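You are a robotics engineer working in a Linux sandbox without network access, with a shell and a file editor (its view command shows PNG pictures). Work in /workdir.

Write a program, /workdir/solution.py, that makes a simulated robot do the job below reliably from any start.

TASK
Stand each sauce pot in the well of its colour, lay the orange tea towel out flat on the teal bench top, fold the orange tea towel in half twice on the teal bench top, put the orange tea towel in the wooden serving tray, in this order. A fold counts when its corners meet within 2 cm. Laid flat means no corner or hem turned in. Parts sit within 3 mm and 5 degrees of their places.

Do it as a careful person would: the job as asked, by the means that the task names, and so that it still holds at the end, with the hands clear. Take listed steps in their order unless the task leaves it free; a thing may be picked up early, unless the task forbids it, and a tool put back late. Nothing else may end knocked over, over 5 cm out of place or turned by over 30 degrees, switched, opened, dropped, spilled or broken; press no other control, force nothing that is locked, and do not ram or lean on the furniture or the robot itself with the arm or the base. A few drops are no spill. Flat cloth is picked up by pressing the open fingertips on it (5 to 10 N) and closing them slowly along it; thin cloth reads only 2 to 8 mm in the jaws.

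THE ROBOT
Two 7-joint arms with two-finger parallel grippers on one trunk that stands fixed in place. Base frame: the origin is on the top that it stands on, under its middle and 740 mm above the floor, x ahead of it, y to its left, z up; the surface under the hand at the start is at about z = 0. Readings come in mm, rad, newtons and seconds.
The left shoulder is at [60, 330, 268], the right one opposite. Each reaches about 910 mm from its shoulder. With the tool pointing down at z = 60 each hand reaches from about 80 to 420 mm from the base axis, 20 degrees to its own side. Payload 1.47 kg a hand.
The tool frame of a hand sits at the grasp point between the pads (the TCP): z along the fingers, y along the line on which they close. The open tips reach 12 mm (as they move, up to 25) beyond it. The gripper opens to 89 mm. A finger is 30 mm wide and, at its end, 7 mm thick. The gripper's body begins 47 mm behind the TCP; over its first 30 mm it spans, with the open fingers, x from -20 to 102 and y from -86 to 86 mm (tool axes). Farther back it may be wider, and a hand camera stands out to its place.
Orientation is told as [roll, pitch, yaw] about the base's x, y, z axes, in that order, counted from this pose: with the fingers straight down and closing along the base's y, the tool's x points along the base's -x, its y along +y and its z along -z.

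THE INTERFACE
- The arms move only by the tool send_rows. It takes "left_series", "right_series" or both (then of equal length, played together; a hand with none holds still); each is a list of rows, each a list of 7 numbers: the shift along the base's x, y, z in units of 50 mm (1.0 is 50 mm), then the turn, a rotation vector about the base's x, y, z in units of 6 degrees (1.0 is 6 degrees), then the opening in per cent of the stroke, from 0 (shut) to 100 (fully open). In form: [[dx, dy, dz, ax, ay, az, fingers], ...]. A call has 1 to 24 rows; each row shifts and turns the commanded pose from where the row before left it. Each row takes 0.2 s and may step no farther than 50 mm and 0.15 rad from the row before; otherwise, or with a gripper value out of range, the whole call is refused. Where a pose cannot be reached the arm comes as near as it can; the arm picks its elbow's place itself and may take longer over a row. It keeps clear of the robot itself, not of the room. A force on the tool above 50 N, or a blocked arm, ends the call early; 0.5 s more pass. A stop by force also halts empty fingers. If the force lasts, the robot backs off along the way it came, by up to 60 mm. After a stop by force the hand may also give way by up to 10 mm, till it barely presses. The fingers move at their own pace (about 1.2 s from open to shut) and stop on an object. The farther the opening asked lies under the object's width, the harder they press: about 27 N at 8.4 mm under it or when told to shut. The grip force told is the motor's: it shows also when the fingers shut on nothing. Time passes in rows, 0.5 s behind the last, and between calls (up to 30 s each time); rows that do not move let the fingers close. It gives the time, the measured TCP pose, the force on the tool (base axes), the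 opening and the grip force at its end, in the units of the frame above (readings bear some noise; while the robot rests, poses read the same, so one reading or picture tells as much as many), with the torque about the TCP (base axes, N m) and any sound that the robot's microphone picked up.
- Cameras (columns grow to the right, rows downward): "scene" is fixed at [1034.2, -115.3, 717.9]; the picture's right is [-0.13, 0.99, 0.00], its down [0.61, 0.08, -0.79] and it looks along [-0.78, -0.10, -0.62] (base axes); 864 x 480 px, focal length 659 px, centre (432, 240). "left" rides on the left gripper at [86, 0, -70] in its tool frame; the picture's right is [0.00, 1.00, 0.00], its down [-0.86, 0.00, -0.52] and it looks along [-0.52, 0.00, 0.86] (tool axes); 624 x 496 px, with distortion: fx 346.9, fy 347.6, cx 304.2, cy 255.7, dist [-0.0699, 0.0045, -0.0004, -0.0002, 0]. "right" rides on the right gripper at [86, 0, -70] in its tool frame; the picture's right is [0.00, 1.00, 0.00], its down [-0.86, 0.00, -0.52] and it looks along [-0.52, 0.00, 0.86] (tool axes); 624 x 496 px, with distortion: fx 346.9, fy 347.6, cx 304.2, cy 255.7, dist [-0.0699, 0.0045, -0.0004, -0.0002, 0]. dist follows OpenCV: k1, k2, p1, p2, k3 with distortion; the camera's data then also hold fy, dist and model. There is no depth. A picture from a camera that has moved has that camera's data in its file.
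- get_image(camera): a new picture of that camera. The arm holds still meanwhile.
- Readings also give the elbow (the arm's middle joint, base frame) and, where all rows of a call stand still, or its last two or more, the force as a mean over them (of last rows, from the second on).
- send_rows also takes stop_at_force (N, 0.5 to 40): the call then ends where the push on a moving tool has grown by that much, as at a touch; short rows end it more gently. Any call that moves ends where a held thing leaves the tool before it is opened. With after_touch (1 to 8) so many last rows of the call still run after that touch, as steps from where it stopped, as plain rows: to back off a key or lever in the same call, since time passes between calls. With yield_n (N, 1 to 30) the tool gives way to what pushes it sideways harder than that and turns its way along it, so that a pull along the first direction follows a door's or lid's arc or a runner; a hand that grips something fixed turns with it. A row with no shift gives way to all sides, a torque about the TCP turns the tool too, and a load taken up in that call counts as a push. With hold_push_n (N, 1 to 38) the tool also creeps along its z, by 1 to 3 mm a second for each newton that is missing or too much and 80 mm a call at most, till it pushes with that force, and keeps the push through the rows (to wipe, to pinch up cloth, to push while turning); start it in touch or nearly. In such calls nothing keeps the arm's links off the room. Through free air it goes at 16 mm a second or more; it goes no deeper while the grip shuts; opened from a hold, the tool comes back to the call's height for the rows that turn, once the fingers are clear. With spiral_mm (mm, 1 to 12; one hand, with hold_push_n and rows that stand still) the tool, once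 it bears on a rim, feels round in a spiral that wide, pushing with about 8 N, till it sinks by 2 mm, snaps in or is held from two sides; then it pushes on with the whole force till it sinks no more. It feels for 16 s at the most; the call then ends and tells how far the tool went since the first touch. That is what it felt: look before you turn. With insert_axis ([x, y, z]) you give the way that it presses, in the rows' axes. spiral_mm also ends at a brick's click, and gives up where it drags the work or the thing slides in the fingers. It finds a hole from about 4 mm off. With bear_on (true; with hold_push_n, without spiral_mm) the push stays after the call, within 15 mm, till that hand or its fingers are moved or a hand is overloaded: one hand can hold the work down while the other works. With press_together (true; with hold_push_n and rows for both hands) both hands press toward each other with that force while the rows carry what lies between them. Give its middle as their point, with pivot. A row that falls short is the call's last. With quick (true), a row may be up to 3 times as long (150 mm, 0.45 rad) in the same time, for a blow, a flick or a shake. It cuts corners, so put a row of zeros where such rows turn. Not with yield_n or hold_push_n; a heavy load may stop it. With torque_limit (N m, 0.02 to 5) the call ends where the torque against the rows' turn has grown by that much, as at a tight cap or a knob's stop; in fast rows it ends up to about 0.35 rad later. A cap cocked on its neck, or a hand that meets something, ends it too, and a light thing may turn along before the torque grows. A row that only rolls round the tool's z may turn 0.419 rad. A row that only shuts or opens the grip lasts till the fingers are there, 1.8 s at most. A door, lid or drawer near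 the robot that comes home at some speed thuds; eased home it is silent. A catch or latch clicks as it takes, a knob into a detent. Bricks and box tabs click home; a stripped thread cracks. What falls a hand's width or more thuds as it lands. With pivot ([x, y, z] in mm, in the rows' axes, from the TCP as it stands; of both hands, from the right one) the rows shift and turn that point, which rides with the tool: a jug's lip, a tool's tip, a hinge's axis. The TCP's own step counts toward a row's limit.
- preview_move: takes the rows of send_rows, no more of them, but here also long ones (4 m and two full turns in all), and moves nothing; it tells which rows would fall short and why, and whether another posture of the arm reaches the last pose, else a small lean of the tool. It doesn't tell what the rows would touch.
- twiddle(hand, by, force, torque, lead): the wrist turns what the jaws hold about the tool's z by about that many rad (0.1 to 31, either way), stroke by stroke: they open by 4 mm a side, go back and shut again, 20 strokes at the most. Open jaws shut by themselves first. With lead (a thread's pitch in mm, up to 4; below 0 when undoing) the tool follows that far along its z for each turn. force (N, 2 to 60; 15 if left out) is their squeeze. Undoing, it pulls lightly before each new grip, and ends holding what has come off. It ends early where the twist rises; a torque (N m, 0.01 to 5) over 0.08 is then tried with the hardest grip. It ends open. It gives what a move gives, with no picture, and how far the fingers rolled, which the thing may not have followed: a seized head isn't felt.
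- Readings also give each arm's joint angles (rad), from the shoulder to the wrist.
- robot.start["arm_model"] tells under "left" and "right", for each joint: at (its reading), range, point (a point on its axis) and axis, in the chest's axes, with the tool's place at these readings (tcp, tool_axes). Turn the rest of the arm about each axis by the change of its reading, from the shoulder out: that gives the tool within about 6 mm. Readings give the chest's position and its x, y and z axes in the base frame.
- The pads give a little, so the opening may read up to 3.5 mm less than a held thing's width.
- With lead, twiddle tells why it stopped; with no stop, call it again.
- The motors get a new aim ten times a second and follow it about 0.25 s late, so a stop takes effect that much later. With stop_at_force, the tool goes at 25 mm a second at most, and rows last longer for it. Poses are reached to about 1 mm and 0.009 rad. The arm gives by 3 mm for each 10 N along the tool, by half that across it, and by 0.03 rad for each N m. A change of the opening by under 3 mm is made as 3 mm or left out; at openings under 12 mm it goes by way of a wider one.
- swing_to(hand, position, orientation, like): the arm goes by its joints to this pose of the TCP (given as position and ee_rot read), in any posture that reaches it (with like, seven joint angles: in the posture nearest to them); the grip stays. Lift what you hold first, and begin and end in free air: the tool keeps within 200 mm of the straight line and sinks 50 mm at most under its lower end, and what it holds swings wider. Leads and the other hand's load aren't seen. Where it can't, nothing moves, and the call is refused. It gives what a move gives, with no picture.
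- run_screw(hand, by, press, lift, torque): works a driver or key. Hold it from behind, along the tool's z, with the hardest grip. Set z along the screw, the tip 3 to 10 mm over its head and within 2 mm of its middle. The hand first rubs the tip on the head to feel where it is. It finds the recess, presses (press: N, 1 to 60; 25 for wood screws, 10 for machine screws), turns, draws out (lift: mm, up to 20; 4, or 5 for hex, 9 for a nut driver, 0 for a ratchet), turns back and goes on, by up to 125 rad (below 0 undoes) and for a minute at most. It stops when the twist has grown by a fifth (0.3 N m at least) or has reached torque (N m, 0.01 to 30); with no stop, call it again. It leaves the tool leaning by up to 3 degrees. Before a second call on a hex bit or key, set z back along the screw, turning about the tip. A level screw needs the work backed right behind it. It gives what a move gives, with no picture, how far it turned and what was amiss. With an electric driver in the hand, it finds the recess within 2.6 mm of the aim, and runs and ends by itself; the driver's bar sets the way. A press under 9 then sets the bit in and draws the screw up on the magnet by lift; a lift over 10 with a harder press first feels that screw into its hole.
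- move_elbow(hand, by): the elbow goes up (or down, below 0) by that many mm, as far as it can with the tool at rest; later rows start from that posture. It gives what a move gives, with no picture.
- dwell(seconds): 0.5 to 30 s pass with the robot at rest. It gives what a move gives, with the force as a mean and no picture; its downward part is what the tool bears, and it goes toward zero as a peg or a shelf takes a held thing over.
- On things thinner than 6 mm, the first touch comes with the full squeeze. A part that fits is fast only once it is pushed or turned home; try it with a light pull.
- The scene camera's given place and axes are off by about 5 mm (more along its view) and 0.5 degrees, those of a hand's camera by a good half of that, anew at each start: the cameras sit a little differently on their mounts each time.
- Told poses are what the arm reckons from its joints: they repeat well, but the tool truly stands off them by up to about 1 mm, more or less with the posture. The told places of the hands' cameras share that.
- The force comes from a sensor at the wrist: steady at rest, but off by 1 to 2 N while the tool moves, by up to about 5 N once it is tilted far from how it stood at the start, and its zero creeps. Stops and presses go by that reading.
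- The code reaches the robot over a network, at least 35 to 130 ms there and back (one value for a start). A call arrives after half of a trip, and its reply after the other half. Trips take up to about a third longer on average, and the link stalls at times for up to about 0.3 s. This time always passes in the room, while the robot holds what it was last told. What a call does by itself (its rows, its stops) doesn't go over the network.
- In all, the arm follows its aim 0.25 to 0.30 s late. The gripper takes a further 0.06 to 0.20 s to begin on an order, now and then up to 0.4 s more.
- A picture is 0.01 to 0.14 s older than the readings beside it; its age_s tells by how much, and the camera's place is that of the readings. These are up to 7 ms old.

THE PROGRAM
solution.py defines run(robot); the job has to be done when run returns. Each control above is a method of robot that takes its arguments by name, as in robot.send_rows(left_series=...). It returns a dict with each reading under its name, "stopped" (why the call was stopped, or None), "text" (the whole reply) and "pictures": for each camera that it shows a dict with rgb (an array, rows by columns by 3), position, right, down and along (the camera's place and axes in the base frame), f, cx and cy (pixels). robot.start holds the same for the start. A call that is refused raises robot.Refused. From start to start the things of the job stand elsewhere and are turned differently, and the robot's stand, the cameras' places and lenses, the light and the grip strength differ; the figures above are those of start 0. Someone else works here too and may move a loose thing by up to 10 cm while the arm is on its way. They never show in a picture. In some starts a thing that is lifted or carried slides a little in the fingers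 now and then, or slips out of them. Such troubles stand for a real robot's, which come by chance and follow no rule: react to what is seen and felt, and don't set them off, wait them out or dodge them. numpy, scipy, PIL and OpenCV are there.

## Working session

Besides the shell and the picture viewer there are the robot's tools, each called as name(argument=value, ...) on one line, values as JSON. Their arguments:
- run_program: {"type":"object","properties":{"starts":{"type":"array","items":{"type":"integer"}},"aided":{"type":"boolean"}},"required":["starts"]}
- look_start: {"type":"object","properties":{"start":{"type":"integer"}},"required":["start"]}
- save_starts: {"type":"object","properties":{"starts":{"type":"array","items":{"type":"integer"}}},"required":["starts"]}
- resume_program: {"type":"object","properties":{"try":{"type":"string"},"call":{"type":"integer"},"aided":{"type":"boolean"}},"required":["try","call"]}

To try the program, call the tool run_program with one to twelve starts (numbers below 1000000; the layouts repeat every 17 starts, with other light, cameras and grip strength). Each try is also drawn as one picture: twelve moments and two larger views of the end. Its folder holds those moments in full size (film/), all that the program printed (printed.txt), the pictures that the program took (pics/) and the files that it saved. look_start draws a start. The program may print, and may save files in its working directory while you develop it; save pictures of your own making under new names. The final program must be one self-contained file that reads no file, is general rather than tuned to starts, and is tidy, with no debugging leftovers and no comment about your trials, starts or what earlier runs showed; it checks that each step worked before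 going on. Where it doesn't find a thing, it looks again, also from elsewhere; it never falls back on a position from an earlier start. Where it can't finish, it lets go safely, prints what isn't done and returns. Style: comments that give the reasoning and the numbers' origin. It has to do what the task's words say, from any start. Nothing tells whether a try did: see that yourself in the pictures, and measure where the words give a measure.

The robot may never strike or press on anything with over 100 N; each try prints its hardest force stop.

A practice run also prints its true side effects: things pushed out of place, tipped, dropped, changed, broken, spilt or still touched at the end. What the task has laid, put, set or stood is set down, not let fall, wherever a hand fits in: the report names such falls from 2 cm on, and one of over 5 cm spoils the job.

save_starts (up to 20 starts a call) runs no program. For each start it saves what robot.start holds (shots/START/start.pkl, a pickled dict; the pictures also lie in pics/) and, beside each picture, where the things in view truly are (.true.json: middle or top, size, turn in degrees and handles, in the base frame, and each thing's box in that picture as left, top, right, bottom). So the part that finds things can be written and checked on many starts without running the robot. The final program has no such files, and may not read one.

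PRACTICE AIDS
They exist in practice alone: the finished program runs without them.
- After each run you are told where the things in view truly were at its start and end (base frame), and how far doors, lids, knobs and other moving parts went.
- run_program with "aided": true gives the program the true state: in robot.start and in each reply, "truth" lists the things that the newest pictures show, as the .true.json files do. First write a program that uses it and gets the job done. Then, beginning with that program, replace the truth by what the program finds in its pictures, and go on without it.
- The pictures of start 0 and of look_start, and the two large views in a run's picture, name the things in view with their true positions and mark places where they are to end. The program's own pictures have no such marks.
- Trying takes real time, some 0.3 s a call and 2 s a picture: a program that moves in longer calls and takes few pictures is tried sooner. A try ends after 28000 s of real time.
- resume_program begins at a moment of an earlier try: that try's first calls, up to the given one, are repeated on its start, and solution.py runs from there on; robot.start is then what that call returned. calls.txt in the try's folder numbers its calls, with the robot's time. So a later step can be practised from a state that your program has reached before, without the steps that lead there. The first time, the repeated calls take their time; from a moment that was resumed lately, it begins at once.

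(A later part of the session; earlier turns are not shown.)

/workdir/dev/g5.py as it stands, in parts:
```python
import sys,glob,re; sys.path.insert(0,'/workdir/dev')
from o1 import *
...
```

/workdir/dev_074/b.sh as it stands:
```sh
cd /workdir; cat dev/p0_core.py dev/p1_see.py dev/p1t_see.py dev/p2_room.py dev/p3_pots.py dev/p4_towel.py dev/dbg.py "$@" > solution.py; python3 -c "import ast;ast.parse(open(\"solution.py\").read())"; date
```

```bash
cd /workdir/dev && cat p4_towel.py
```

```text
# ------------------------------------------------------------ handling cloth

AHEAD = np.array([1.0, 0.0])
PINCH_GAP = 40.0
# A pinch leaves a lasting kink in an edge that it takes along. So a hem is pinched a
# whole gap inside, and three finger half-widths from its end.
HEM_IN, END_IN = 40.0, 45.0


def dip_of(pose, way):
    """The angle by which the finger that is ahead along `way` stands lower than the other."""
    return pose.lean[1] * (-1 if way @ direction(pose.yaw + 90) > 0 else 1)


def dipped(pose, place, gap, way, dip):
    """The hand turned to that dip, with its lower fingertip at the height of `place`."""
    pose = Pose(place, pose.yaw, (pose.lean[0], dip_of(Pose(place, pose.yaw, (0, dip)), way)))
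    return pose.moved((gap / 2 + 7) * abs(np.sin(np.radians(dip))) * UP - tip_length(gap) * pose.axes[:, 2])


def edge_dip(gap, drop):
    """The roll that keeps one fingertip so much lower than the other, up to 10 degrees."""
    return min(10.0, np.degrees(np.arcsin(min(1.0, drop / (gap + 7)))))


class ClothHands(PotJob):
    """Pinching, lifting and laying. The lead hand is the one on the towel's side of
    the bench, the aid is the other. Places are those of the fingertips."""

    lead = None

    def choose_sides(self):
        if not self.heap:
            self.survey()
        if not self.heap:
            raise GiveUp("the towel was not found")
        self.lead = "right" if self.heap[0][1] < self.tray.middle[1] else "left"
        self.aid = other(self.lead)
        self.side = np.array([0.0, np.sign(self.shoulder[self.lead][1])])
        self.yaw = heading(-self.side)   # both hands close across the towel's length
        self.last_seen, self.heap = np.array(self.heap[0][:2]), []   # no longer a thing to keep off
        self.front = self.bench[:, 0].max() - 5   # the x of the bench's front edge; its outline reads 5 mm large
        self.middle = self.work_area()

    def tips(self, hand):
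        pose = self.pose(hand)
        return pose.p + tip_length(self.opening(hand)) * pose.axes[:, 2]

    def tips_allowed(self, hand, place):
        """The robot keeps a hand 190 mm from the other arm's shoulder, and off its own foot."""
        return (dist(place[:2], self.shoulder[other(hand)][:2]) > (200 if place[2] > 130 else 188)
                and dist(place[:2], self.shoulder[hand][:2]) > 135)

    def tips_at(self, hand, place, yaw, gap=0.0, drift=70.0):
        """The pose with the fingertips there that leans least, from or toward the shoulder.
        Two hands on one cloth cannot stop to swivel, so an elbow needs room to `drift`."""
        if not self.tips_allowed(hand, place):
            return None
        outward = direction(self.bearing(hand, place))
        best, least = None, np.inf
        for lean in sorted(range(-44, 57, 4), key=abs):
            if abs(lean) >= least:
                break
            pose = Pose.leaning(np.zeros(3), yaw, lean * outward)
            # Near the bench, a leaning hand rises till its lowest corner is clear.
            low = min(place[2], 6.0) + np.abs(np.sin(np.radians(pose.lean))) @ (15, gap / 2 + 7)
            pose = pose.to(at(place, max(place[2], low)) - tip_length(gap) * pose.axes[:, 2])
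            cost = abs(lean) + max(0.0, REAR_PLANNED + drift - self.rear(hand, pose)) / 2
            if cost < least and self.in_reach(hand, pose):
                best, least = pose, cost
        return best

    def pinch_pose(self, hand, place, yaw, gap=PINCH_GAP, floor=0.0):
        """The hand just over the cloth, in reach also 65 mm higher. It may lean a little,
        but only about the line on which it closes, so that both tips press alike."""
        for lean in (0, -7, 7, -14, 14, -21, 21) if self.tips_allowed(hand, at(place, 0)) else ():
            pose = Pose(np.zeros(3), yaw, (lean, 0))
            pose = pose.to(at(place, floor + 10) - tip_length(gap) * pose.axes[:, 2])
            room = self.room_in_tray(pose, gap) if floor else self.clearance(pose, gap)
            if self.in_reach(hand, pose) and self.in_reach(hand, pose.moved(65 * UP)) and room > 3:
                return pose
        return None

    def either_way(self, hand, place, yaw, gap=PINCH_GAP, floor=0.0):
        """The same for a pinch on its own, where a half turn of the hand makes no difference."""
        poses = filter(None, (self.pinch_pose(hand, place, yaw + turn, gap, floor) for turn in (0, 180)))
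        return min(poses, key=lambda p: abs(p.lean[0]), default=None)

    def work_area(self):
        """The middle of the best place for the flat towel: inside the bench, clear of
        the tray and the arms' feet, and in easy reach of both hands."""
        def cramp(middle):
            flat = rectangle(middle, 0, np.array([SHORT, LONG]))
            start = middle + 160 * AHEAD
            swept = np.concatenate([np.linspace(p - LONG / 2 * self.side, p + LONG / 2 * self.side, 9)
                                    for p in np.linspace(start, middle - SHORT / 2 * AHEAD, 5)])
            margins = (depth_in(self.bench, flat).min() + 20, self.room_at(at(swept, 5)),
                       self.room_at(at([middle - 255 * self.side], 5)) + 15,   # for the hand that folds
                       depth_in(self.bench, start) + 25, depth_in(self.bench, middle + 260 * self.side) + 20)
            return sum(max(0.0, 55 - m) ** 2 for m in margins) / 40

        def strain(middle):
            points = [at(middle + x * AHEAD, z) for x, z in ((180, 260), (-130, 5), (-145, 260), (140, 5))]
            goals = [(hand, point + at(s * self.side, 0)) for point in points
                     for hand, s in ((self.aid, -170), (self.lead, 155), (self.lead, 250))]
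            goals += [(hand, at(middle + s * self.side + x * AHEAD, z)) for x in (-110, 110) for z in (5, 70)
                      for hand, s in ((self.aid, -160), (self.lead, 160))]
            goals += [(self.lead, at(middle + x * AHEAD, 5)) for x in (-70, 70)]
            poses = [self.tips_at(hand, place, self.yaw) for hand, place in goals]
            return sum(60 if p is None else np.linalg.norm(p.lean) / (4 if p.p[2] < 150 else 8) for p in poses)

        places = [p for p in self.bench_places(15.0) if p[0] > 280 and -30 < p @ self.side < 520
                  and depth_in(self.bench, p) > SHORT / 2]
        costs = np.array([cramp(p) for p in places])
        best, least = None, np.inf
        for k in np.argsort(costs):
            if costs[k] >= least:
                break
            total = costs[k] + strain(places[k])
            best, least = (places[k], total) if total < least else (best, least)
        if best is None:
            raise GiveUp("no room was found to spread the towel")
        LOG("area", 1, best, least, cramp(best))
        return best

    def tip_poses(self, paths):
        """Poses that take the fingertips through way points, given for each hand as
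        (place, yaw); None if one of them is out of reach."""
        here = {h: np.r_[self.tips(h), self.pose(h).yaw] for h in paths}
        poses = {h: [] for h in paths}
        for goals in zip(*paths.values()):
            there = {h: np.r_[p, self.unwound(h, Pose(p, yaw)).yaw] for h, (p, yaw) in zip(paths, goals)}
            # The lean that keeps a pose in reach changes along the way.
            count = int(max(dist(here[h], there[h]) for h in paths) / 70) + 1
            for h in paths:
                poses[h] += [self.tips_at(h, x[:3], x[3], self.gap[h]) for x in np.linspace(here[h], there[h], count + 1)[1:]]
            here = there
        return poses if all(map(all, poses.values())) else None

    def go(self, paths, step=48.0, **options):
        """Moves the fingertips through such way points; tells whether they got there. An
        elbow is not swivelled while the cloth may be taut between the hands."""
        poses = self.tip_poses(paths)
        if poses is None:
            LOG("   UNREACHABLE", [(h, [p for p, _ in path]) for h, path in paths.items()])
            return False
        for hand in poses:
            if not self.has_cloth(other(hand)):
                self.prepare(hand, poses[hand])
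        return not self.move(poses, step, **options) and all(self.off(h, poses[h][-1]) < 15 for h in poses)

    def haul(self, paths, step=48.0):
        """The same with cloth in the hands; tells also whether they still have it."""
        return self.go(paths, step) and all(map(self.has_cloth, paths))

    def shifted(self, hands, *steps):
        """Way points for these hands alike, from (shift along the bench, height) pairs."""
        return {h: [(at(self.tips(h)[:2] + shift, z), self.pose(h).yaw) for shift, z in steps] for h in hands}

    def lift(self, hands, z, step=30.0):
        return self.go({h: [(at(self.tips(h), max(z, self.tips(h)[2])), self.pose(h).yaw)] for h in hands}, step)

    def has_cloth(self, hand):
        return self.gap[hand] == 0 and self.opening(hand) > 1.2   # one layer reads 2.5 mm

    def stand_off(self, hand):
        """Takes an empty hand just out of the towel's space, toward its own side."""
        outward = self.side if hand == self.lead else -self.side
        place = at((420, self.last_seen[1]) + 370 * outward, 230)
        if (self.tips(hand) - place)[:2] @ outward < -20:
            self.gap[hand] = PINCH_GAP
            goal = self.tips_at(hand, place, self.yaw, PINCH_GAP)
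            if goal is None or not self.travel(hand, goal):
                self.park(hand)

    def see_from(self, hand, place, distance, yaw=180.0, z=2.0):
        """The towel's outline from above that place; by default with the picture's long
        side along the towel's length."""
        self.gap[hand] = STROKE
        for turn, lean in itertools.product((0, 20, -20, 45, -45), (0, 12, -12, -24, -36)):
            twist = wrap(yaw + turn - self.bearing(hand, place) - 180)
            pose = self.viewpoint(hand, at(place, z), distance, twist, lean)
            if self.in_reach(hand, pose) and self.clearance(pose, STROKE) > 10 and self.travel(hand, pose):
                return self.outline_now(hand, z)
        self.park(hand)
        return None

    def outline_now(self, hand, z=2.0):
        seen = Outline(self.look(hand), self.bench, self.tray, z)
        LOG("  pic", "#%d" % self.pics, hand, "t", self.now["time"], seen.found and (seen.share, seen.box, seen.spans.min(1), seen.spans.max(1), seen.cuts, seen.free.mean()), TRUE(self, "towel"))
        return seen if seen.found else None

    def see_towel(self, distance=480.0, z=2.0):
        """The whole towel; it is looked for again if it is not, or only partly, in view."""
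        seen = None
        for attempt in range(3):
            self.stand_off(self.aid)
            seen = self.see_from(self.lead, self.last_seen, distance + 30 * attempt, z=z)
            if seen is not None:
                moved, self.last_seen = dist(seen.middle, self.last_seen), seen.middle
                if seen.free.mean() > 0.8 and moved < 70 or moved < 25:
                    return seen
            elif attempt < 2:
                self.survey()
                self.choose_sides()
        if seen is None:
            raise GiveUp("the towel was not found")
        return seen

    def come_down(self, poses, gap, seen=None):
        """Takes the hands to these poses from above. Just before, a look tells whether
        the towel still lies as it was `seen`, since someone may have moved it."""
        self.gap.update(dict.fromkeys(poses, gap))
        if not all(pose and self.travel(h, pose.moved(65 * UP)) for h, pose in poses.items()):
            LOG("   no come_down", [(h, p and p.p) for h, p in poses.items()])
            return False
        if seen is not None and not seen.still_fits(self.look(list(poses)[-1])):
            LOG("   MOVED")
            return False
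        return not self.move(poses, 20.0)

    def rub(self, hands, push, way, *steps):
        """Presses the tips down with that force, which takes a second, and keeps it through
        the steps. Each is (run along `way`, gap, dip, count of rows)."""
        series = {}
        for hand in hands:
            here = self.pose(hand)
            states = [np.array([0.0, self.gap[hand], dip_of(here, way)])] * 6
            for run, gap, dip, count in steps:
                states += list(np.linspace(states[-1], (states[-1][0] + run, gap, dip), count + 1)[1:])
            poses = [dipped(here, at(run * way, 0), gap, way, dip) for run, gap, dip in states]
            series[hand] = [row(a, b, state[1]) for a, b, state in zip(poses, poses[1:], states[1:])]
            self.gap[hand] = states[-1][1]
        return not self.send(series, hold_push_n=push)

    def close_on(self, hands, way=AHEAD, steps=((0.0, 0.0, 0.0, 4),), push=7.0):
        """Presses the open tips on the cloth and closes them slowly along it. Tells whether
        each hand then has cloth; if not, all let go."""
        self.rub(hands, push, way, *steps)
        LOG("  pinch", [(h, self.tips(h), self.pose(h).yaw, self.opening(h)) for h in hands], self.now["time"])
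        # Rows count from the arm's aim, which under a push lies up to 0.7 mm a newton too deep.
        self.move({h: self.pose(h).moved(0.8 * push * UP) for h in hands})
        caught = all(map(self.has_cloth, hands))
        if not caught:
            self.release(hands)
        return caught

    def pinch(self, poses, seen=None):
        return self.come_down(poses, PINCH_GAP, seen) and self.close_on(poses)

    def release(self, hands, slide=(0.0, 0.0), gap=44.0):
        """Opens the fingers, strokes the pinched ridge out along `slide`, and lifts."""
        if any(self.gap[h] == 0 for h in hands):
            self.grip(dict.fromkeys(hands, gap))
        if np.any(slide):
            any(self.go(self.shifted(hands, (part * slide, 7)), 16.0) for part in (1.0, 0.5))
        if not self.lift(hands, 85.0, 40.0):
            self.move({h: self.pose(h).moved(-50 * self.pose(h).axes[:, 2]) for h in hands}, 40.0)

    def unroll(self, pins, way, yaw, drop):
        """Strokes out an edge that lies curled up. One fingertip pins the cloth behind the curl,
        so that nothing is dragged. The other, higher by `drop`, strokes along `way` as the hand
        opens, and at last presses the edge down, which lasts."""
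        gaps, poses = np.linspace(12.0, STROKE, 14), {}
        for hand, pin in pins.items():
            spot = pin + gaps[0] / 2 * way
            pose = self.pinch_pose(hand, spot, yaw, gaps[0])
            poses[hand] = pose and dipped(pose, at(spot, 12), gaps[0], -way, edge_dip(gaps[0], drop))
        if self.come_down(poses, gaps[0]):
            steps = [((b - a) / 2, b, -edge_dip(b, drop), 1) for a, b in zip(gaps, gaps[1:])]
            self.rub(pins, 7.0, way, *steps, (0.0, STROKE, 0.5, 3), (0.0, STROKE, 0.5, 3))
        self.release(pins)

    def drop_all(self):
        """Lowers whatever cloth the hands hold, if they can in the work area, and lets go."""
        held = [h for h in HANDS if self.gap[h] == 0]
< truncated lines 279-897 >
...start to goal, 10 mm or 4 degrees apart, that keep it
        off the tray and on the bench; else None. It goes over the edge square and last of all."""
        def margins(place):
            frame = rectangle(place[:2], place[2], np.array([LONG, SHORT]) / 2)
            rim = np.concatenate(np.linspace(frame, np.roll(frame, 1, axis=0), 6))
            return self.room_at(at(rim, 5)), depth_in(self.bench, rim).min()

        near = goal - (OVERHANG + 15, 0, 0)
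        vias = [[np.r_[(start + near)[:2] / 2 + bulge * AHEAD, part * start[2]], near]
                for bulge in (0, 35, -35, 70) for part in (0.5, 1.0, 0.0)]
        need = np.minimum((10, -OVERHANG - 15), np.array(margins(start)) - 2)
        for via in [[]] if np.all(np.abs(goal - start) < (90, 30, 15)) else vias:
            track = [start]
            for place in via + [goal]:
                count = int(max(dist(place[:2], track[-1][:2]) / 10, abs(place[2] - track[-1][2]) / 4)) + 1
                track += list(np.linspace(track[-1], place, count + 1)[1:])
            if all(np.all(margins(place) > need) for place in track):
                return track
        return None

    def scoop_pose(self, hand, edge, turn, out, z, gap=STROKE, upper=0.0):
        """The hand leaning back over the bench's front edge as far as the arm reaches, since a
        flat pad lifts hems where a steep one crumples them. The tip of its lower pad is `out` mm
        beyond the point `edge` and at the height z, or higher to keep the other at `upper`."""
        for lean in range(48, 21, -2):
            cos, sin = direction(lean)
            place = at(edge + (out - gap / 2 * cos) * AHEAD, max(z, upper - gap * sin) - 7 * sin)
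            pose = dipped(Pose(np.zeros(3), turn), place, gap, AHEAD, lean)
            if self.in_reach(hand, pose, 634.0):
                return pose if self.clearance(pose, gap) > 8 else None
        return None

    def scoop(self, hand, edge, turn):
        """Way points that take the lower finger down past the overhanging hems, which droop by
        15 mm, well under them and up. The upper finger just clears the towel meanwhile."""
        stations = ((OVERHANG + 16, 40, 0), (OVERHANG + 16, -42, 24), (9, -42, 12), (9, -8, 0), (5, 5, 0))
        return [self.scoop_pose(hand, edge, turn, out, z, upper=upper) for out, z, upper in stations]

    def plan_carry(self, start):
        """The easiest way into the tray: the hand, the point on the bench's front edge where it
        takes the towel, its turn there, and the towel's track to that point."""
        plans = []
        for hand, turn in itertools.product(HANDS, (90, -90)):
            landing = min((cost for cost, _, _ in self.landings(hand, turn)), default=None)
            for y in start[1] + np.arange(-600.0, 601.0, 20.0) if landing is not None else ():
                edge = np.array([self.front, y])
                way = self.scoop(hand, edge, turn)
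                if all(way) and depth_in(self.bench, edge - 100 * AHEAD) > 85:
                    lacking = max(0.0, 44 - abs(way[2].lean[1]))
                    plans.append((landing + lacking ** 2 / 2 + abs(y - start[1]) / 10 + abs(self.twist(hand, way[2])) / 30, hand, edge, turn))
        for cost, hand, edge, turn in sorted(plans, key=lambda p: p[0]):
            track = self.slide_track(start, np.r_[edge + (OVERHANG - self.length / 2) * AHEAD, 0.0])
            if track:
                LOG("CARRY", start, cost, hand, edge, turn, [p.lean[1] for p in self.scoop(hand, edge, turn)], len(track), self.now["time"])
                return hand, edge, turn, track
        return None

    def slide(self, seen, track):
        """Two fingertips that press with 6 N take all four layers along the track. The hand
        that gets farthest does it."""
        plans = []
        for hand, turn, lean in itertools.product(HANDS, (90, -90), (0, -10, 10, -20, 20)):
            poses = []
            for x, y, angle in track:
                pose = Pose(np.zeros(3), angle + turn, (lean, 0))
                pose = pose.to(at((x, y) + 10 * direction(angle), 16) - tip_length(SLIDE_GAP) * pose.axes[:, 2])
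                if not (self.tips_allowed(hand, pose.p) and self.clearance(pose, SLIDE_GAP) > 8
                        and all(self.in_reach(hand, pose.moved(z * UP)) for z in (-10, 65))):
                    break
                poses.append(pose)
            if len(poses) > 1:
                ease = len(poses) - abs(lean) / 10 - max(abs(self.twist(hand, p)) for p in poses) / 100
                plans.append((ease, hand, poses))
        if not plans:
            return False
        _, hand, poses = max(plans, key=lambda p: p[0])
        LOG("  slide", hand, poses[0].yaw, poses[0].lean, len(poses), len(track))
        self.park(other(hand))
        self.gap[hand] = SLIDE_GAP
        if self.travel(hand, poses[0].moved(65 * UP)):
            self.prepare(hand, poses)
        if self.come_down({hand: poses[0]}, SLIDE_GAP, seen) and self.rub([hand], 6.0, AHEAD):
            self.send({hand: [row(a, b, SLIDE_GAP) for a, b in zip(poses, poses[1:])]}, hold_push_n=6.0)
            self.last_seen, self.open_end = track[len(poses) - 1][:2], direction(track[len(poses) - 1][2])
        self.release([hand])
        return True

    def take_hems(self, hand, edge, turn, seen):
        """Takes all four overhanging hems by their faces, which shifts no layer, and draws them
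        in over the bench. Four layers read 4 to 5 mm. But so may two that are doubled over, so
        a look must also show that nothing is left hanging over the edge."""
        way, self.gap[hand] = self.scoop(hand, edge, turn), STROKE
        gaps = np.linspace(STROKE, 0.0, 12)
        poses = [self.scoop_pose(hand, edge, turn, 5, 5, gap) for gap in gaps]
        if not (all(poses) and self.travel(hand, way[0]) and seen.still_fits(self.look(hand))):
            return False

        def work_jaws(order):   # the lower finger stays where it is
            self.gap[hand] = gaps[order][-1]
            self.send({hand: [row(a, b, gap) for a, b, gap in zip(poses[order], poses[order][1:], gaps[order][1:])]})

        self.move({hand: way[1]}, 20.0)
        if not self.move({hand: way[2]}, 6.0, stop_at_force=12.0):
            DEBUG_LOOK(self, hand)
            self.move({hand: way[3:]}, 8.0)
            DEBUG_LOOK(self, hand)
            work_jaws(slice(None))
            LOG("  hems", self.opening(hand))
            DEBUG_LOOK(self, hand)
            if self.opening(hand) > 3.6:
                self.move({hand: poses[-1].moved(at(-45 * AHEAD, 60))}, 20.0)
                view = self.look(hand)
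                beyond = Grid(edge + (4, -50), edge + (14, 50), 2.0).xy
                LOG("  left", "#%d" % self.pics, view.sample(view.mask["orange"], at(beyond, -4.0)).mean(), self.opening(hand), TRUE(self, "towel"))
                if view.sample(view.mask["orange"], at(beyond, -4.0)).mean() < 0.2:
                    return True
                self.move({hand: poses[-1]}, 20.0)
            work_jaws(slice(None, None, -1))
        self.move({hand: way[1::-1]}, 12.0)
        return False

    def lay_in_tray(self, hand, turn):
        """Peels the towel off the bench, sets its crease down at one end of the tray and its hems
        at the other. Tells whether it got there."""
        edge, yaw = self.tips(hand)[:2], self.pose(hand).yaw
        if not self.haul({hand: [(at(edge - back * AHEAD, z), yaw) for back, z in ((35, 130), (70, HANG + 45))]}, 25.0):
            return False
        DEBUG_LOOK(self)
        _, way, poses = min(self.landings(hand, turn), key=lambda landing: landing[0])
        LOG("  landing", way, [(p.p, self.twist(hand, p), p.lean) for p in poses[::5]], yaw)
        self.open_end = way
        self.load[hand] = np.array(list(itertools.product((-70, 0, 70), (0,), (60, 130, HANG + 20))), float)
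        over = self.travel(hand, poses[0], 25.0) and self.has_cloth(hand)
        self.load[hand] = np.zeros((0, 3))
        DEBUG_LOOK(self)
        if over:
            self.prepare(hand, poses[1:])
        if not over or self.move({hand: poses[1:]}, 14.0):
            return False
        DEBUG_LOOK(self, hand)
        # The upper finger opens, and the lower one is drawn out from under the hems.
        across, along = poses[-1].axes[:, 1:].T
        opened, self.gap[hand] = poses[-1].moved(-np.sign(across[:2] @ way) * 12 * across), 24.0
        self.move({hand: opened}, 3.0)
        self.move({hand: opened.moved(-35 * along)}, 8.0)
        self.release([hand])
        DEBUG_LOOK(self, hand)
        return True

    def put_in_tray(self, seen):
        """Folded, the towel cannot be pinched up: only its upper layers would come. So it is slid
        till its hems hang over the bench's edge, and taken there."""
        self.stand_pots()   # they are looked at once more, and show where the tray is now
        self.heap = []
        for _ in range(7):
            plan = self.plan_carry(self.packet(seen))
            if plan is None:
                return False
            hand, edge, turn, track = plan
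            if np.any(np.abs(track[-1] - track[0]) > (3.5, 1, 5)):
                if not self.slide(seen, track):
                    return False
            elif self.take_hems(hand, edge, turn, seen):
                return self.lay_in_tray(hand, turn)
            self.park(other(hand))
            seen = self.see_from(hand, self.last_seen, 300.0, turn, 8.0) or self.see_towel(330.0, 8.0)
            self.front = seen.bench_edge(self.front)
            LOG("  front", self.front)
            if not self.is_folded(seen, 2):
                return False
        return False

    def see_tray(self):
        """The towel's outline in the tray, or None if it is not there."""
        hand = self.nearer_hand(self.tray.middle)
        view = self.look_at(hand, at(self.tray.middle, FLOOR_Z), 340.0)
        seen = view and Outline(view, self.tray.box, None, FLOOR_Z + 8)
        LOG("  pic", "#%d" % self.pics, hand, "t", self.now["time"], seen and seen.found and (seen.share, seen.box, seen.spans.min(1), seen.spans.max(1), seen.cuts, depth_in(self.tray.box, seen.points).min()), TRUE(self, "towel"))
        return seen if seen and seen.found and seen.share > 0.04 else None

    def take_from_tray(self, seen):
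        """Lifts a towel that did not land well back onto the bench: by its top layer, near the
        corner, so that it unfolds."""
        corner, axes = self.open_corner(seen)
        spot = min(seen.cells, key=lambda p: dist(p, corner + 50 * axes.sum(axis=0)) + dist(p, self.tray.middle) / 3)
        for hand, twist in itertools.product((self.lead, self.aid), (0, 45, -45, 90, -90)):
            low = self.either_way(hand, spot, self.bearing(hand, spot) + 180 + twist, floor=FLOOR_Z + 6)
            if low is None:
                continue
            self.gap[hand] = PINCH_GAP
            self.park(other(hand))
            if not self.travel(hand, low.moved(90 * UP)):
                continue
            self.move({hand: low}, 6.0, stop_at_force=6.0)
            if self.close_on([hand]):
                self.last_seen = self.middle - 60 * self.side
                for z in (520.0, 470.0, 420.0):
                    goal = self.tips_at(hand, at(self.last_seen, z), self.bearing(hand, self.last_seen) + 180)
                    if goal and self.lift([hand], z) and self.travel(hand, goal):
                        self.go(self.shifted([hand], (80 * self.side, 200), (140 * self.side, 40)), 30.0)
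                        break
            return

    def do_towel(self):
        """Each round does a step and then looks whether the towel is as that step should leave
        it, or else as it was before. If it is neither, or a step cannot be done from where
        the towel lies, the work begins again with laying it flat."""
        steps = [Step(self.flatten, None, 480.0, 2.0), Step(self.fold_lengthwise, 0, 480.0, 2.0),
                 Step(self.fold_across, 1, 460.0, 5.0), Step(self.put_in_tray, 2, 330.0, 8.0)]
        # Where an earlier go has left no towel on the bench, the tray is looked into first.
        wanted, history = len(steps), []
        if self.heap or self.lead is None:
            self.choose_sides()
            self.stage = min(self.stage, len(steps) - 1)
            wanted = max(self.stage, 1)
        for _ in range(120):
            if wanted >= len(steps):
                seen = self.see_tray()
                DEBUG_CORNERS(self, 4, [4])
                if seen and self.is_folded(seen, 2, in_tray=True):
                    LOG("END", self.now["time"], TRUE(self, "towel"))
                    self.stage = len(steps)
                    return
                if seen:
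                    self.take_from_tray(seen)
                    self.drop_all()
                self.stage, wanted, self.refolds = 0, 1, self.refolds + 1
            seen = self.see_towel(*steps[wanted][2:])
            self.stage = next((n for n in (wanted, self.stage) if n and self.is_folded(seen, steps[n].folds)), 0)
            self.refolds += wanted == 3 and self.stage == 0
            LOG("STATE", self.stage, self.now["time"], seen.face() if self.stage else "")
            history.append(self.stage)
            DEBUG_CORNERS(self, self.stage, history)
            if self.stage and history[-4:] == [self.stage] * 4:
                self.stage, wanted = 0, 1
                self.start_afresh(seen)
            else:
                wanted = self.stage + (steps[self.stage].do(seen) or self.stage == 0)
            self.drop_all()
            DEBUG_LIMIT(self)
        raise GiveUp("the towel did not come out right")

    def do_all(self):
        self.survey()
        if not self.well_colours:
            self.calibrate()
        self.stand_pots()
        self.do_towel()
        self.stand_pots()   # a last look: the towel was carried past them

    def to_do(self):
        pots = ["the %s pot in its well" % c for c in COLOURS if not (self.well_colours and self.stands(c))]
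        return pots + ["the towel " + aim for aim in AIMS[self.stage:]] or ["clearing the hands"]

    def clear_hands(self):
        for hand in filter(self.has_pot, HANDS):
            self.put_aside(hand)
        if self.lead:
            self.drop_all()
        for hand in HANDS:
            self.park(hand)


def run(robot):
    """Up to three goes, each from a new look round, and each ending with the hands clear."""
    job = TowelJob(robot)
    for _ in range(3):
        trouble = None
        for step in (job.do_all, job.clear_hands):
            try:
                step()
            except Exception as error:   # a refusal or a picture that makes no sense must not end the run
                LOG("GIVEUP", _tb.format_exc())
                trouble = trouble or error
        if trouble is None:
            return
    print("Not done:", ", ".join(job.to_do()) + ".", "Last trouble:", trouble)
```

```bash
cd /workdir/dev && sed -i 's/    L=open(d+.\/log.txt.).read().split(.\\n.)/    if not os.path.exists(d+"\/log.txt"): continue\n&/; s/^import sys,glob,re;/import sys,glob,re,os;/' g5.py && timeout 200 python3 g5.py 077 074; cd /workdir && sed -i 's/^T_LIMIT = .*/T_LIMIT = 1000/' dev/dbg.py && sh dev/b.sh dev/e4.py && cat dev/e4.py
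```

```text
074_start77 (18) [184. 134.] [187. 142.] [10.  9.  7.  4.] lag [-2. 15.] 0.70 0.79 13.0
074_start83 (11) [184. 132.] [187. 137.] [10.  8.  3.  6.] lag [2. 3.] 0.82 0.79 11.0
077_start85 (18) [189. 142.] [195. 147.] [9. 5. 4. 9.] lag [ 9. 11.] 0.89 0.81 14.0
077_start86 (20) [169. 131.] [176. 141.] [11.  4.  3.  8.] lag [-3. -1.] 0.87 0.84 18.0
077_start91 (22) [187. 140.] [199. 145.] [8. 5. 4. 8.] lag [14. 10.] 0.90 0.79 2.0
077_start93 (13) [178. 140.] [181. 145.] [5. 7. 5. 3.] lag [-0.  6.] 0.88 0.91 15.0
077_start94 (24) [184. 131.] [188. 136.] [ 8. 12.  3.  5.] lag [13. -1.] 0.87 0.73 24.0
077_start96 (394) [221. 110.] [236. 132.] [20.  7.  9. 24.] lag [12. -0.] 0.76 0.37 -1.0
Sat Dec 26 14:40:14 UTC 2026
real_run = run
def run(robot):
    j = Dbg(robot); j.aided = bool(robot.start.get('truth'))
    globals()['TowelJob'] = lambda robot: j
    try: real_run(robot)
    except TimeUp: LOG('GIVEUP time'); j.clear_hands()
    LOG('done', j.now['time'], _time.process_time())
```

```bash
cd /workdir/dev && sed -n 278,600p p4_towel.py
```

```text
        held = [h for h in HANDS if self.gap[h] == 0]
        if not held:
            return
        if any(self.has_cloth(h) and self.tips(h)[2] > 45 for h in held):
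            shift = at(self.middle - np.mean([self.tips(h)[:2] for h in held], axis=0), 0)
            self.go({h: [(self.tips(h) + shift, self.pose(h).yaw)] for h in held})
        low = [h for h in held if self.has_cloth(h) and self.tips(h)[2] > 20]
        if low and self.room_at(np.array([at(self.tips(h), 18) for h in low])) > 25:
            self.go(self.shifted(low, (0.0, 18)), 30.0)
        self.release(held, gap=60.0)


# ------------------------------------------------------ laying the towel flat

def flaws(seen):
    """What the towel lacks to lie flat, in mm: of its length, its width and each corner.
    Flat cloth measures up to 11 mm under its size, more on a single line where a hem has a
    kink, and its corners up to 9 mm rounded; the least that turns in is about 15 mm."""
    narrowest = np.sort(seen.spans, axis=1)[:, :2] + (22, 12)
    return np.r_[(LONG, SHORT) - narrowest.min(axis=1), seen.cuts - 10].clip(0)


def overhang(seen):
    """How far the towel has to move to lie well on the bench."""
    return max(0.0, 8 - depth_in(seen.region, seen.frame).min())


class Flatten(ClothHands):
    """Lifted near both ends of a long hem, the towel hangs flat and can be laid flat. In
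    a heap these corners are not to be seen, so gravity finds them: the end that trails
    last is a corner, the end that trails last from a corner is the opposite one, and when
    the towel is laid from these two the other two stick out."""

    def __init__(self, robot):
        super().__init__(robot)
        self.chance = np.random.default_rng(0)   # so that a repeated try differs a little
        self.trailed = False   # the towel lies as it was trailed, its best end toward the aid
        self.diagonal = 1      # the direction in which it is next laid from opposite corners
        self.lays = []         # the directions in which it has been laid from a hem since then
        self.tidied = []       # the flaws worked on since it was last laid
        self.shares = []       # and how much of it lay open before each

    def tip_pose(self, hand, tip, gap=PINCH_GAP):
        """The hand over a tip, closing as nearly across it as may be; else None."""
        yaw = heading(tip.spot - tip.place)
        if hand == self.aid:
            yaw = self.yaw + np.clip(wrap(yaw + 180 - self.yaw), -50, 50)
        return next(filter(None, (self.either_way(hand, tip.spot, yaw + turn, gap)
                                  for turn in (0, 25, -25, 50, -50, 75, -75))), None)

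    def best_end(self, seen, likely):
        """Of the ends that the lead hand can pinch, the way to the one that sticks out most.
        One that shows a corner's stripes counts for more, as does one toward `likely`."""
        def merit(way):
            tip = seen.tip(way)
            if self.tip_pose(self.lead, tip) is None:
                return -np.inf
            return (dist(tip.place, seen.middle) + 90 * tip.corner + 30 * tip.plain + 60 * way @ likely
                    + self.chance.uniform(0, 25))

        return max(direction(np.arange(0.0, 360.0, 20.0)), key=merit)

    def take_end(self, hand, seen, way):
        """Pinches the towel across the end that lies farthest along `way`. The height of a
        heap is not known, so the hand looks again from close by, and feels for the cloth.
        If it catches nothing, it tries wider."""
        tip = seen.tip(way)
        low = self.tip_pose(hand, tip)
        self.gap[hand] = PINCH_GAP
        hovers = [low.moved(-height * low.axes[:, 2]) for height in (130, 100, 65)] if low else []
        seen = any(self.in_reach(hand, pose) and self.travel(hand, pose) for pose in hovers) and self.outline_now(hand)
        if not seen:
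            return False
        LOG("  end", hand, tip, seen.tip(way, tip.place))
        tip = seen.tip(way, tip.place)
        for gap in (PINCH_GAP, 72.0) if tip.plain or hand == self.lead else ():
            low, self.gap[hand] = self.tip_pose(hand, tip, gap), gap
            if low is None or not self.travel(hand, low.moved(65 * UP)):
                break
            self.move({hand: low.moved(30 * UP)}, 25.0)
            self.move({hand: low}, 6.0, stop_at_force=6.0)
            if self.close_on([hand], steps=[(0.0, 0.0, 0.0, int(gap / 10))]):
                return True
        return False

    def trail(self):
        """The lead hand lifts the towel clear, over the aid's end of the work area, and
        lays most of it out toward its own side."""
        hand, middle = self.lead, self.middle
        start, turned = middle - 240 * self.side, self.yaw - 60 * self.side[1]
        self.last_seen = start
        self.stand_off(self.aid)
        self.last_seen = middle + 60 * self.side
        via = (self.tips(hand)[:2] + start) / 2
        via[0] = max(via[0], middle[0])
        return (self.lift([hand], 60.0) and self.has_cloth(hand)
                and self.haul({hand: [(at(via, 400), turned), (at(start, 480), turned)]})
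                and self.haul({hand: [(at(middle + 195 * self.side, 165), self.yaw)]}, 35.0))

    def spread(self, way, reach, beyond, to_edge=False):
        """Lifts the towel with both hands, draws it taut between them and drags it along `way`:
        1 is away from the robot, -1 toward it. The cloth hangs 220 mm, and its lower hem lands
        tucked under unless it is then dragged on for some 50 mm. The hands stop 42 mm up and
        about `reach` past the middle, with room to go `beyond`. Tells whether both still have it."""
        middle, forward = self.middle, way * AHEAD
        span = dist(*(self.tips(h)[:2] for h in HANDS))
        offset = {self.aid: -np.clip(span / 2, 155, 178)}
        offset[self.lead] = offset[self.aid] + np.clip(span - 20, 215, 330)

        def both(points):
            return {h: [(p + at(offset[h] * self.side, 0), self.yaw) for p in points] for h in HANDS}

        if not (self.lift(HANDS, 50.0, 25.0) and self.haul(both([at(middle, 300)]), 35.0)):
            return False
        # Opposite corners lie 488 mm apart, and each is held some 25 mm in.
        self.go({self.lead: [(at(middle + (offset[self.aid] + 448) * self.side, 300), self.yaw)]}, 10.0, stop_at_force=3.0)
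        offset[self.lead] = offset[self.aid] + (self.tips(self.lead) - self.tips(self.aid))[:2] @ self.side - 4
        LOG("  span", offset[self.lead] - offset[self.aid], way, [self.opening(h) for h in HANDS], self.now["time"])
        self.go(self.shifted([self.lead], (-35 * self.side, 300)))   # slack for the swivels
        self.last_seen, self.tidied, self.shares = middle, [], []
        lates, margin = (range(-150, 1, 15), -25) if to_edge else (range(-30, 91, 15), 32)
        for late, short in sorted(itertools.product(lates, range(0, 91, 15)), key=lambda o: abs(o[0]) + 1.1 * o[1]):
            end = middle + (reach + late) * forward
            path = [at(end - (270 - short) * forward, z) for z in (275, 240)] + [at(end, 42)]
            last = at(end + beyond * forward, 5)
            hanging = np.linspace(path[1] - at(LONG / 2 * self.side, 0), path[1] + at(LONG / 2 * self.side, 0), 21)
            poses = depth_in(self.bench, last) > margin and self.room_at(hanging) > -15 and self.tip_poses(both(path + [last]))
            # Two hands that lean toward each other meet at their wrists.
            if poses and all(dist(*(p.p - 247 * p.axes[:, 2] for p in pair)) > 195 for pair in zip(*poses.values())):
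                for hand in HANDS:
                    self.prepare(hand, poses[hand])
                if self.reaches(self.tip_poses(both(path))):
                    LOG("  lay", late, short)
                    return self.haul(both(path[:1]), 35.0) and self.haul(both(path[1:]), 28.0)
        return False

    def drag(self, hands, way, run, gap):
        """Drags the cloth under the leading fingertips, which press with 4 N, as far of that
        run as the hands can go; meanwhile they open to that gap."""
        def possible(run):
            ends = {h: self.pose(h).moved(at(run * way, 0)) for h in hands}
            return all(self.tips_allowed(h, p.p) and self.in_reach(h, p) and self.clearance(p, gap) > 5
                       and depth_in(self.bench, self.tips(h)[:2] + (run + gap / 2) * way) > 12 for h, p in ends.items())

        run = next(filter(possible, np.arange(run, 0.0, -5.0)), 0.0)
        LOG("  drag", run)
        self.rub(hands, 4.0, way, (0.3 * run, gap, 7.0, 4), (0.7 * run, gap, 7.0, int(run / 12) + 1))
        self.release(hands)

    def touchdown(self, hand, run):
        """Way points that set a held hem down toward the robot. The strip between the fingers and
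        the hem hangs in front, so the fingers land pointing that way, as far as the arm allows,
        and going slightly backward. The `run` after that takes up the slack behind them, which
        would else stay as a pleat. None if the hand cannot press there."""
        place = self.tips(hand)[:2]
        low, end = place + 6 * AHEAD, place + (6 - run) * AHEAD
        stance = self.pinch_pose(hand, end - 15 * AHEAD, self.yaw)
        for tilt in (35, 25, 15, 0) if stance else ():
            stations = ((place, 42, -tilt), (low, 7, -tilt), (low, 8, 7), (end, 7.5, 7))
            way = [dipped(stance, at(p, z), 0.0, -AHEAD, dip) for p, z, dip in stations]
            if tilt == 0 or (all(self.in_reach(hand, p) and self.clearance(p, 0.0) > 8 for p in way)
                             and min(self.rear(hand, p) for p in way[:3]) > REAR_PLANNED + 15 and self.reaches({hand: way})):
                LOG("  tilt", hand, tilt, run)
                return way
        return None

    def lay_inward(self):
        """Lays the towel toward the robot with the held hem leading. The hands open with the
        front finger on the cloth, which undoes the pinch, and drag on till all is taut again."""
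        self.lays.append(-1)
        if not self.spread(-1, 25, 60):
            return
        for run in (45.0, 30.0):
            ways = {h: self.touchdown(h, run) for h in HANDS}
            if all(ways.values()):
                if not self.move(ways, 12.0):
                    DEBUG_LOOK(self, self.lead)
                    self.drag(HANDS, -AHEAD, 35.0, 50.0)
                return
        self.go(self.shifted(HANDS, (0.0, 7)), 14.0)
        self.release(HANDS, -45 * AHEAD)

    def lay_outward(self):
        """Far out, the fingers cannot point the way that keeps the held hem from landing tucked
        under, so it is let go over the bench's edge. The near hem then lies well for a lay inward."""
        self.lays.append(1)
        if self.spread(1, self.front - 20 - self.middle[0], 30, to_edge=True):
            self.go(self.shifted(HANDS, (30 * AHEAD, 10)), 14.0)
            self.last_seen = np.array([self.tips(self.lead)[0] - SHORT / 2, self.middle[1]])
            self.release(HANDS)

    def turn_over(self):
        """Laid toward the robot by its far hem, the towel lands on its other face. The strip
        beyond the fingers then lies turned over on top, and is stroked out from behind it."""
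        self.lays.append(-1)
        if self.spread(-1, 80, 30) and self.go(self.shifted(HANDS, (0.0, 7)), 14.0):
            pins = {h: self.tips(h)[:2] + (HEM_IN + 24) * AHEAD for h in HANDS}
            self.release(HANDS)
            DEBUG_LOOK(self, self.lead)
            self.unroll(pins, -AHEAD, self.yaw, 2.0)

    @staticmethod
    def hem_spots(seen, hem):
        """Where to pinch near both ends of a long hem, or None. If its far corner does not show,
        the cloth may taper there, as where it is folded from corner to corner. A finger that
        lands beyond that fold sweeps both layers up, so the far pinch keeps 10 mm inside."""
        def point(along, inward):
            return hem.marks[-1] + (along - STRIPE_PITCH * (len(hem.marks) - 1), inward) @ hem.last

        def margin(u, v):
            return min(10.0, seen.depth(point(u, v - 20)) + 8, *(seen.depth(point(u + s, v + 27)) for s in (-15, 15)))

        near = hem.marks[0] + (END_IN, HEM_IN) @ hem.first
        for mate in seen.hems:
            way = mate.marks[0] - hem.marks[0]
            if (300 < np.linalg.norm(way) < LONG + 15 and min(unit(way) @ hem.first[0], -unit(way) @ mate.first[0]) > 0.8
                    and hem.first[1] @ mate.first[1] > 0.4 and len(hem.marks) + len(mate.marks) >= 7):
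                return [near, mate.marks[0] + (END_IN, HEM_IN) @ mate.first]
        # The two hands need 220 mm between them.
        far = max(itertools.product(np.arange(LONG - END_IN - 8, 262, -12), (HEM_IN, 34, 28)), key=lambda p: margin(*p))
        return [near, point(*far)] if len(hem.marks) >= 5 and margin(*far) > -6 else None

    def hands_at(self, spots, gap=PINCH_GAP):
        """Both hands over two spots, closing square to the line between them."""
        spots = sorted(spots, key=lambda p: -p @ self.side)
        return {h: self.pinch_pose(h, p, heading(spots[1] - spots[0]), gap) for h, p in zip((self.lead, self.aid), spots)}

    def long_hems(self, seen):
        """The best near (-1) and far (1) long hem that the hands can take, each as a merit and
        their poses. The more of it shows, the better: of two flaps that overlap, that is the
        upper one, which lifts off freely. A hem that has just led a lay counts for less."""
        options = []
        for hem in seen.hems:
            spots = self.hem_spots(seen, hem)
            poses = spots and abs(unit(spots[1] - spots[0])[1]) > 0.35 and self.hands_at(spots)
            way = -int(np.sign(hem.first[1] @ AHEAD))
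            LOG("  hem", hem.marks[0], len(hem.marks), hem.score, spots, way, poses and all(poses.values()))
            if poses and all(poses.values()):
                options.append((len(hem.marks) + dist(*spots) / 20 - 3 * way - 5 * self.lays[-2:].count(way), way, poses))
        return {way: (merit, poses) for merit, way, poses in sorted(options, key=lambda o: o[0])}

    def by_opposite_corners(self):
        """Takes the trailing end too and lays the towel from both. Where that end lies too near
        to be another corner, the towel is put down; it is then a better one to start from."""
        seen = self.see_from(self.aid, self.middle - 100 * self.side, 380.0, self.yaw - 45 * self.side[1])
        length = dist(seen.tip(-self.side).place, self.tips(self.lead)[:2]) if seen else 0.0
        LOG("  length", length)
        if length < 235 or not self.take_end(self.aid, seen, -self.side):
            end = max((self.middle + s * self.side for s in range(140, 330, 20)),
                      key=lambda p: min(depth_in(self.bench, p), 70) + p @ self.side / 10)
            self.trailed = self.go({self.lead: [(at(end, 18), self.yaw)]}, 35.0)
        elif self.spread(self.diagonal, 70, 30) and self.haul(self.shifted(HANDS, (25 * self.diagonal * AHEAD, 8)), 20.0):
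            self.release([self.lead])
            seen = self.see_from(self.lead, self.middle + 50 * self.side, 420.0)
            LOG("KEEP", self.diagonal, False, self.now["time"])
            # Folded from corner to corner, it covers 0.6 of its area at the most.
            if seen and seen.share < 0.63 and self.has_cloth(self.aid):
                self.by_next_corner(seen, self.diagonal)

    def by_next_corner(self, seen, laid):
        """The aid keeps its corner while the lead takes the other one of the same long hem. That
        sticks out, up to 230 mm behind the line from corner to corner, on the lead's side. If its
        flap is the lower of the two, the upper one catches on the hem and the towel does not open.
        It tends to fold alike next time, so it is then laid the other way, which swaps the flaps."""
        back = -laid * AHEAD
        held, tip = self.tips(self.aid)[:2], seen.tip(unit(0.7 * self.side + back))
        inward = unit(tip.spot - tip.place)
        inner = tip.place + 55 * inward
        spot = inner if not tip.corner and seen.depth(inner) > 28 else tip.spot
        LOG("  next", tip, dist(tip.place, held), (tip.place - held) @ back)
        if (275 < dist(tip.place, held) < LONG + 30 and (tip.place - held) @ back > 85
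                and any(self.pinch({self.lead: self.pinch_pose(self.lead, p, heading(held - p))})
                        for p in (spot, spot + 12 * inward))):
            LOG("FLATTEN", "next", self.now["time"])
            self.diagonal = -laid
            (self.lay_inward if laid > 0 else self.lay_outward)()

    def start_afresh(self, seen, likely=np.zeros(2)):
        self.lays = []
        if self.take_end(self.lead, seen, self.best_end(seen, likely)) and self.trail():
            self.by_opposite_corners()

    def drag_out(self, seen, a, b, lacking, slant=0.0, inside=22.0, apart=240.0):
        """Drags the towel by the side of its frame from a anticlockwise to b, outward and with that
        slant toward b, the fingers so far inside and apart. That draws out a pleat, and unrolls what
        is tucked under at the far side, which stays behind on the bench."""
        along, long_side = unit(b - a), dist(a, b) > (LONG + SHORT) / 2
        outward = -left_of(along)
        way = unit(outward + slant * along)
        lines = [(a + b) / 2 + s * apart * along for s in ((-0.5, 0.5) if long_side else (0,))]
        spots = [seen.points[seen.nearest(p)] - inside * outward for p in lines]
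        hand = self.lead if outward @ self.side > 0 else self.aid
        poses = self.hands_at(spots, 12.0) if long_side else {hand: self.either_way(hand, spots[0], heading(along), 12.0)}
        runs = [run for run in np.arange(min(lacking + 50, 100), 19.0, -10.0)
                if self.room_at(at(np.linspace(a, b, 9) + run * way, 5)) > 5]
        LOG("TIDY drag", long_side, way, lacking, runs[:1], self.now["time"])
        if not (runs and all(poses.values()) and min(depth_in(self.bench, p + 45 * way) for p in spots) > 0
                and self.come_down(poses, 12.0, seen)):
            return False
        self.drag(poses, way, runs[0], 12.0)
        return True

    def stroke_corner(self, seen, k):
        """Strokes a corner that is turned over on top back out, and presses its kink flat."""
        before, corner, after = seen.frame[[k - 1, k, (k + 1) % 4]]
        outward = unit(unit(corner - before) + unit(corner - after))
        edge = seen.points[seen.nearest(corner)]
        reach = seen.cuts[k] + 18
        hand = self.lead if (corner - seen.middle) @ self.side > 0 else self.aid
        pose = self.either_way(hand, edge - reach * outward, heading(outward) + 90, 12.0)
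        LOG("TIDY corner", hand, edge, seen.cuts[k], self.now["time"])
        if not self.come_down({hand: pose}, 12.0, seen):
            return False
        self.go(self.shifted([hand], (0.0, seen.z + 4), (reach * outward, seen.z + 4)), 9.0)
        self.rub([hand], 5.0, outward, (6.0, 12.0, 0.0, 2))
        self.release([hand])
        return True

    def tidy(self, seen):
        """Works on a small flaw of a towel that lies open; tells whether there was one to try.
        Each remedy is tried once after a lay, a drag across the towel twice."""
        lacking = flaws(seen)
        self.shares.append(seen.share)
```

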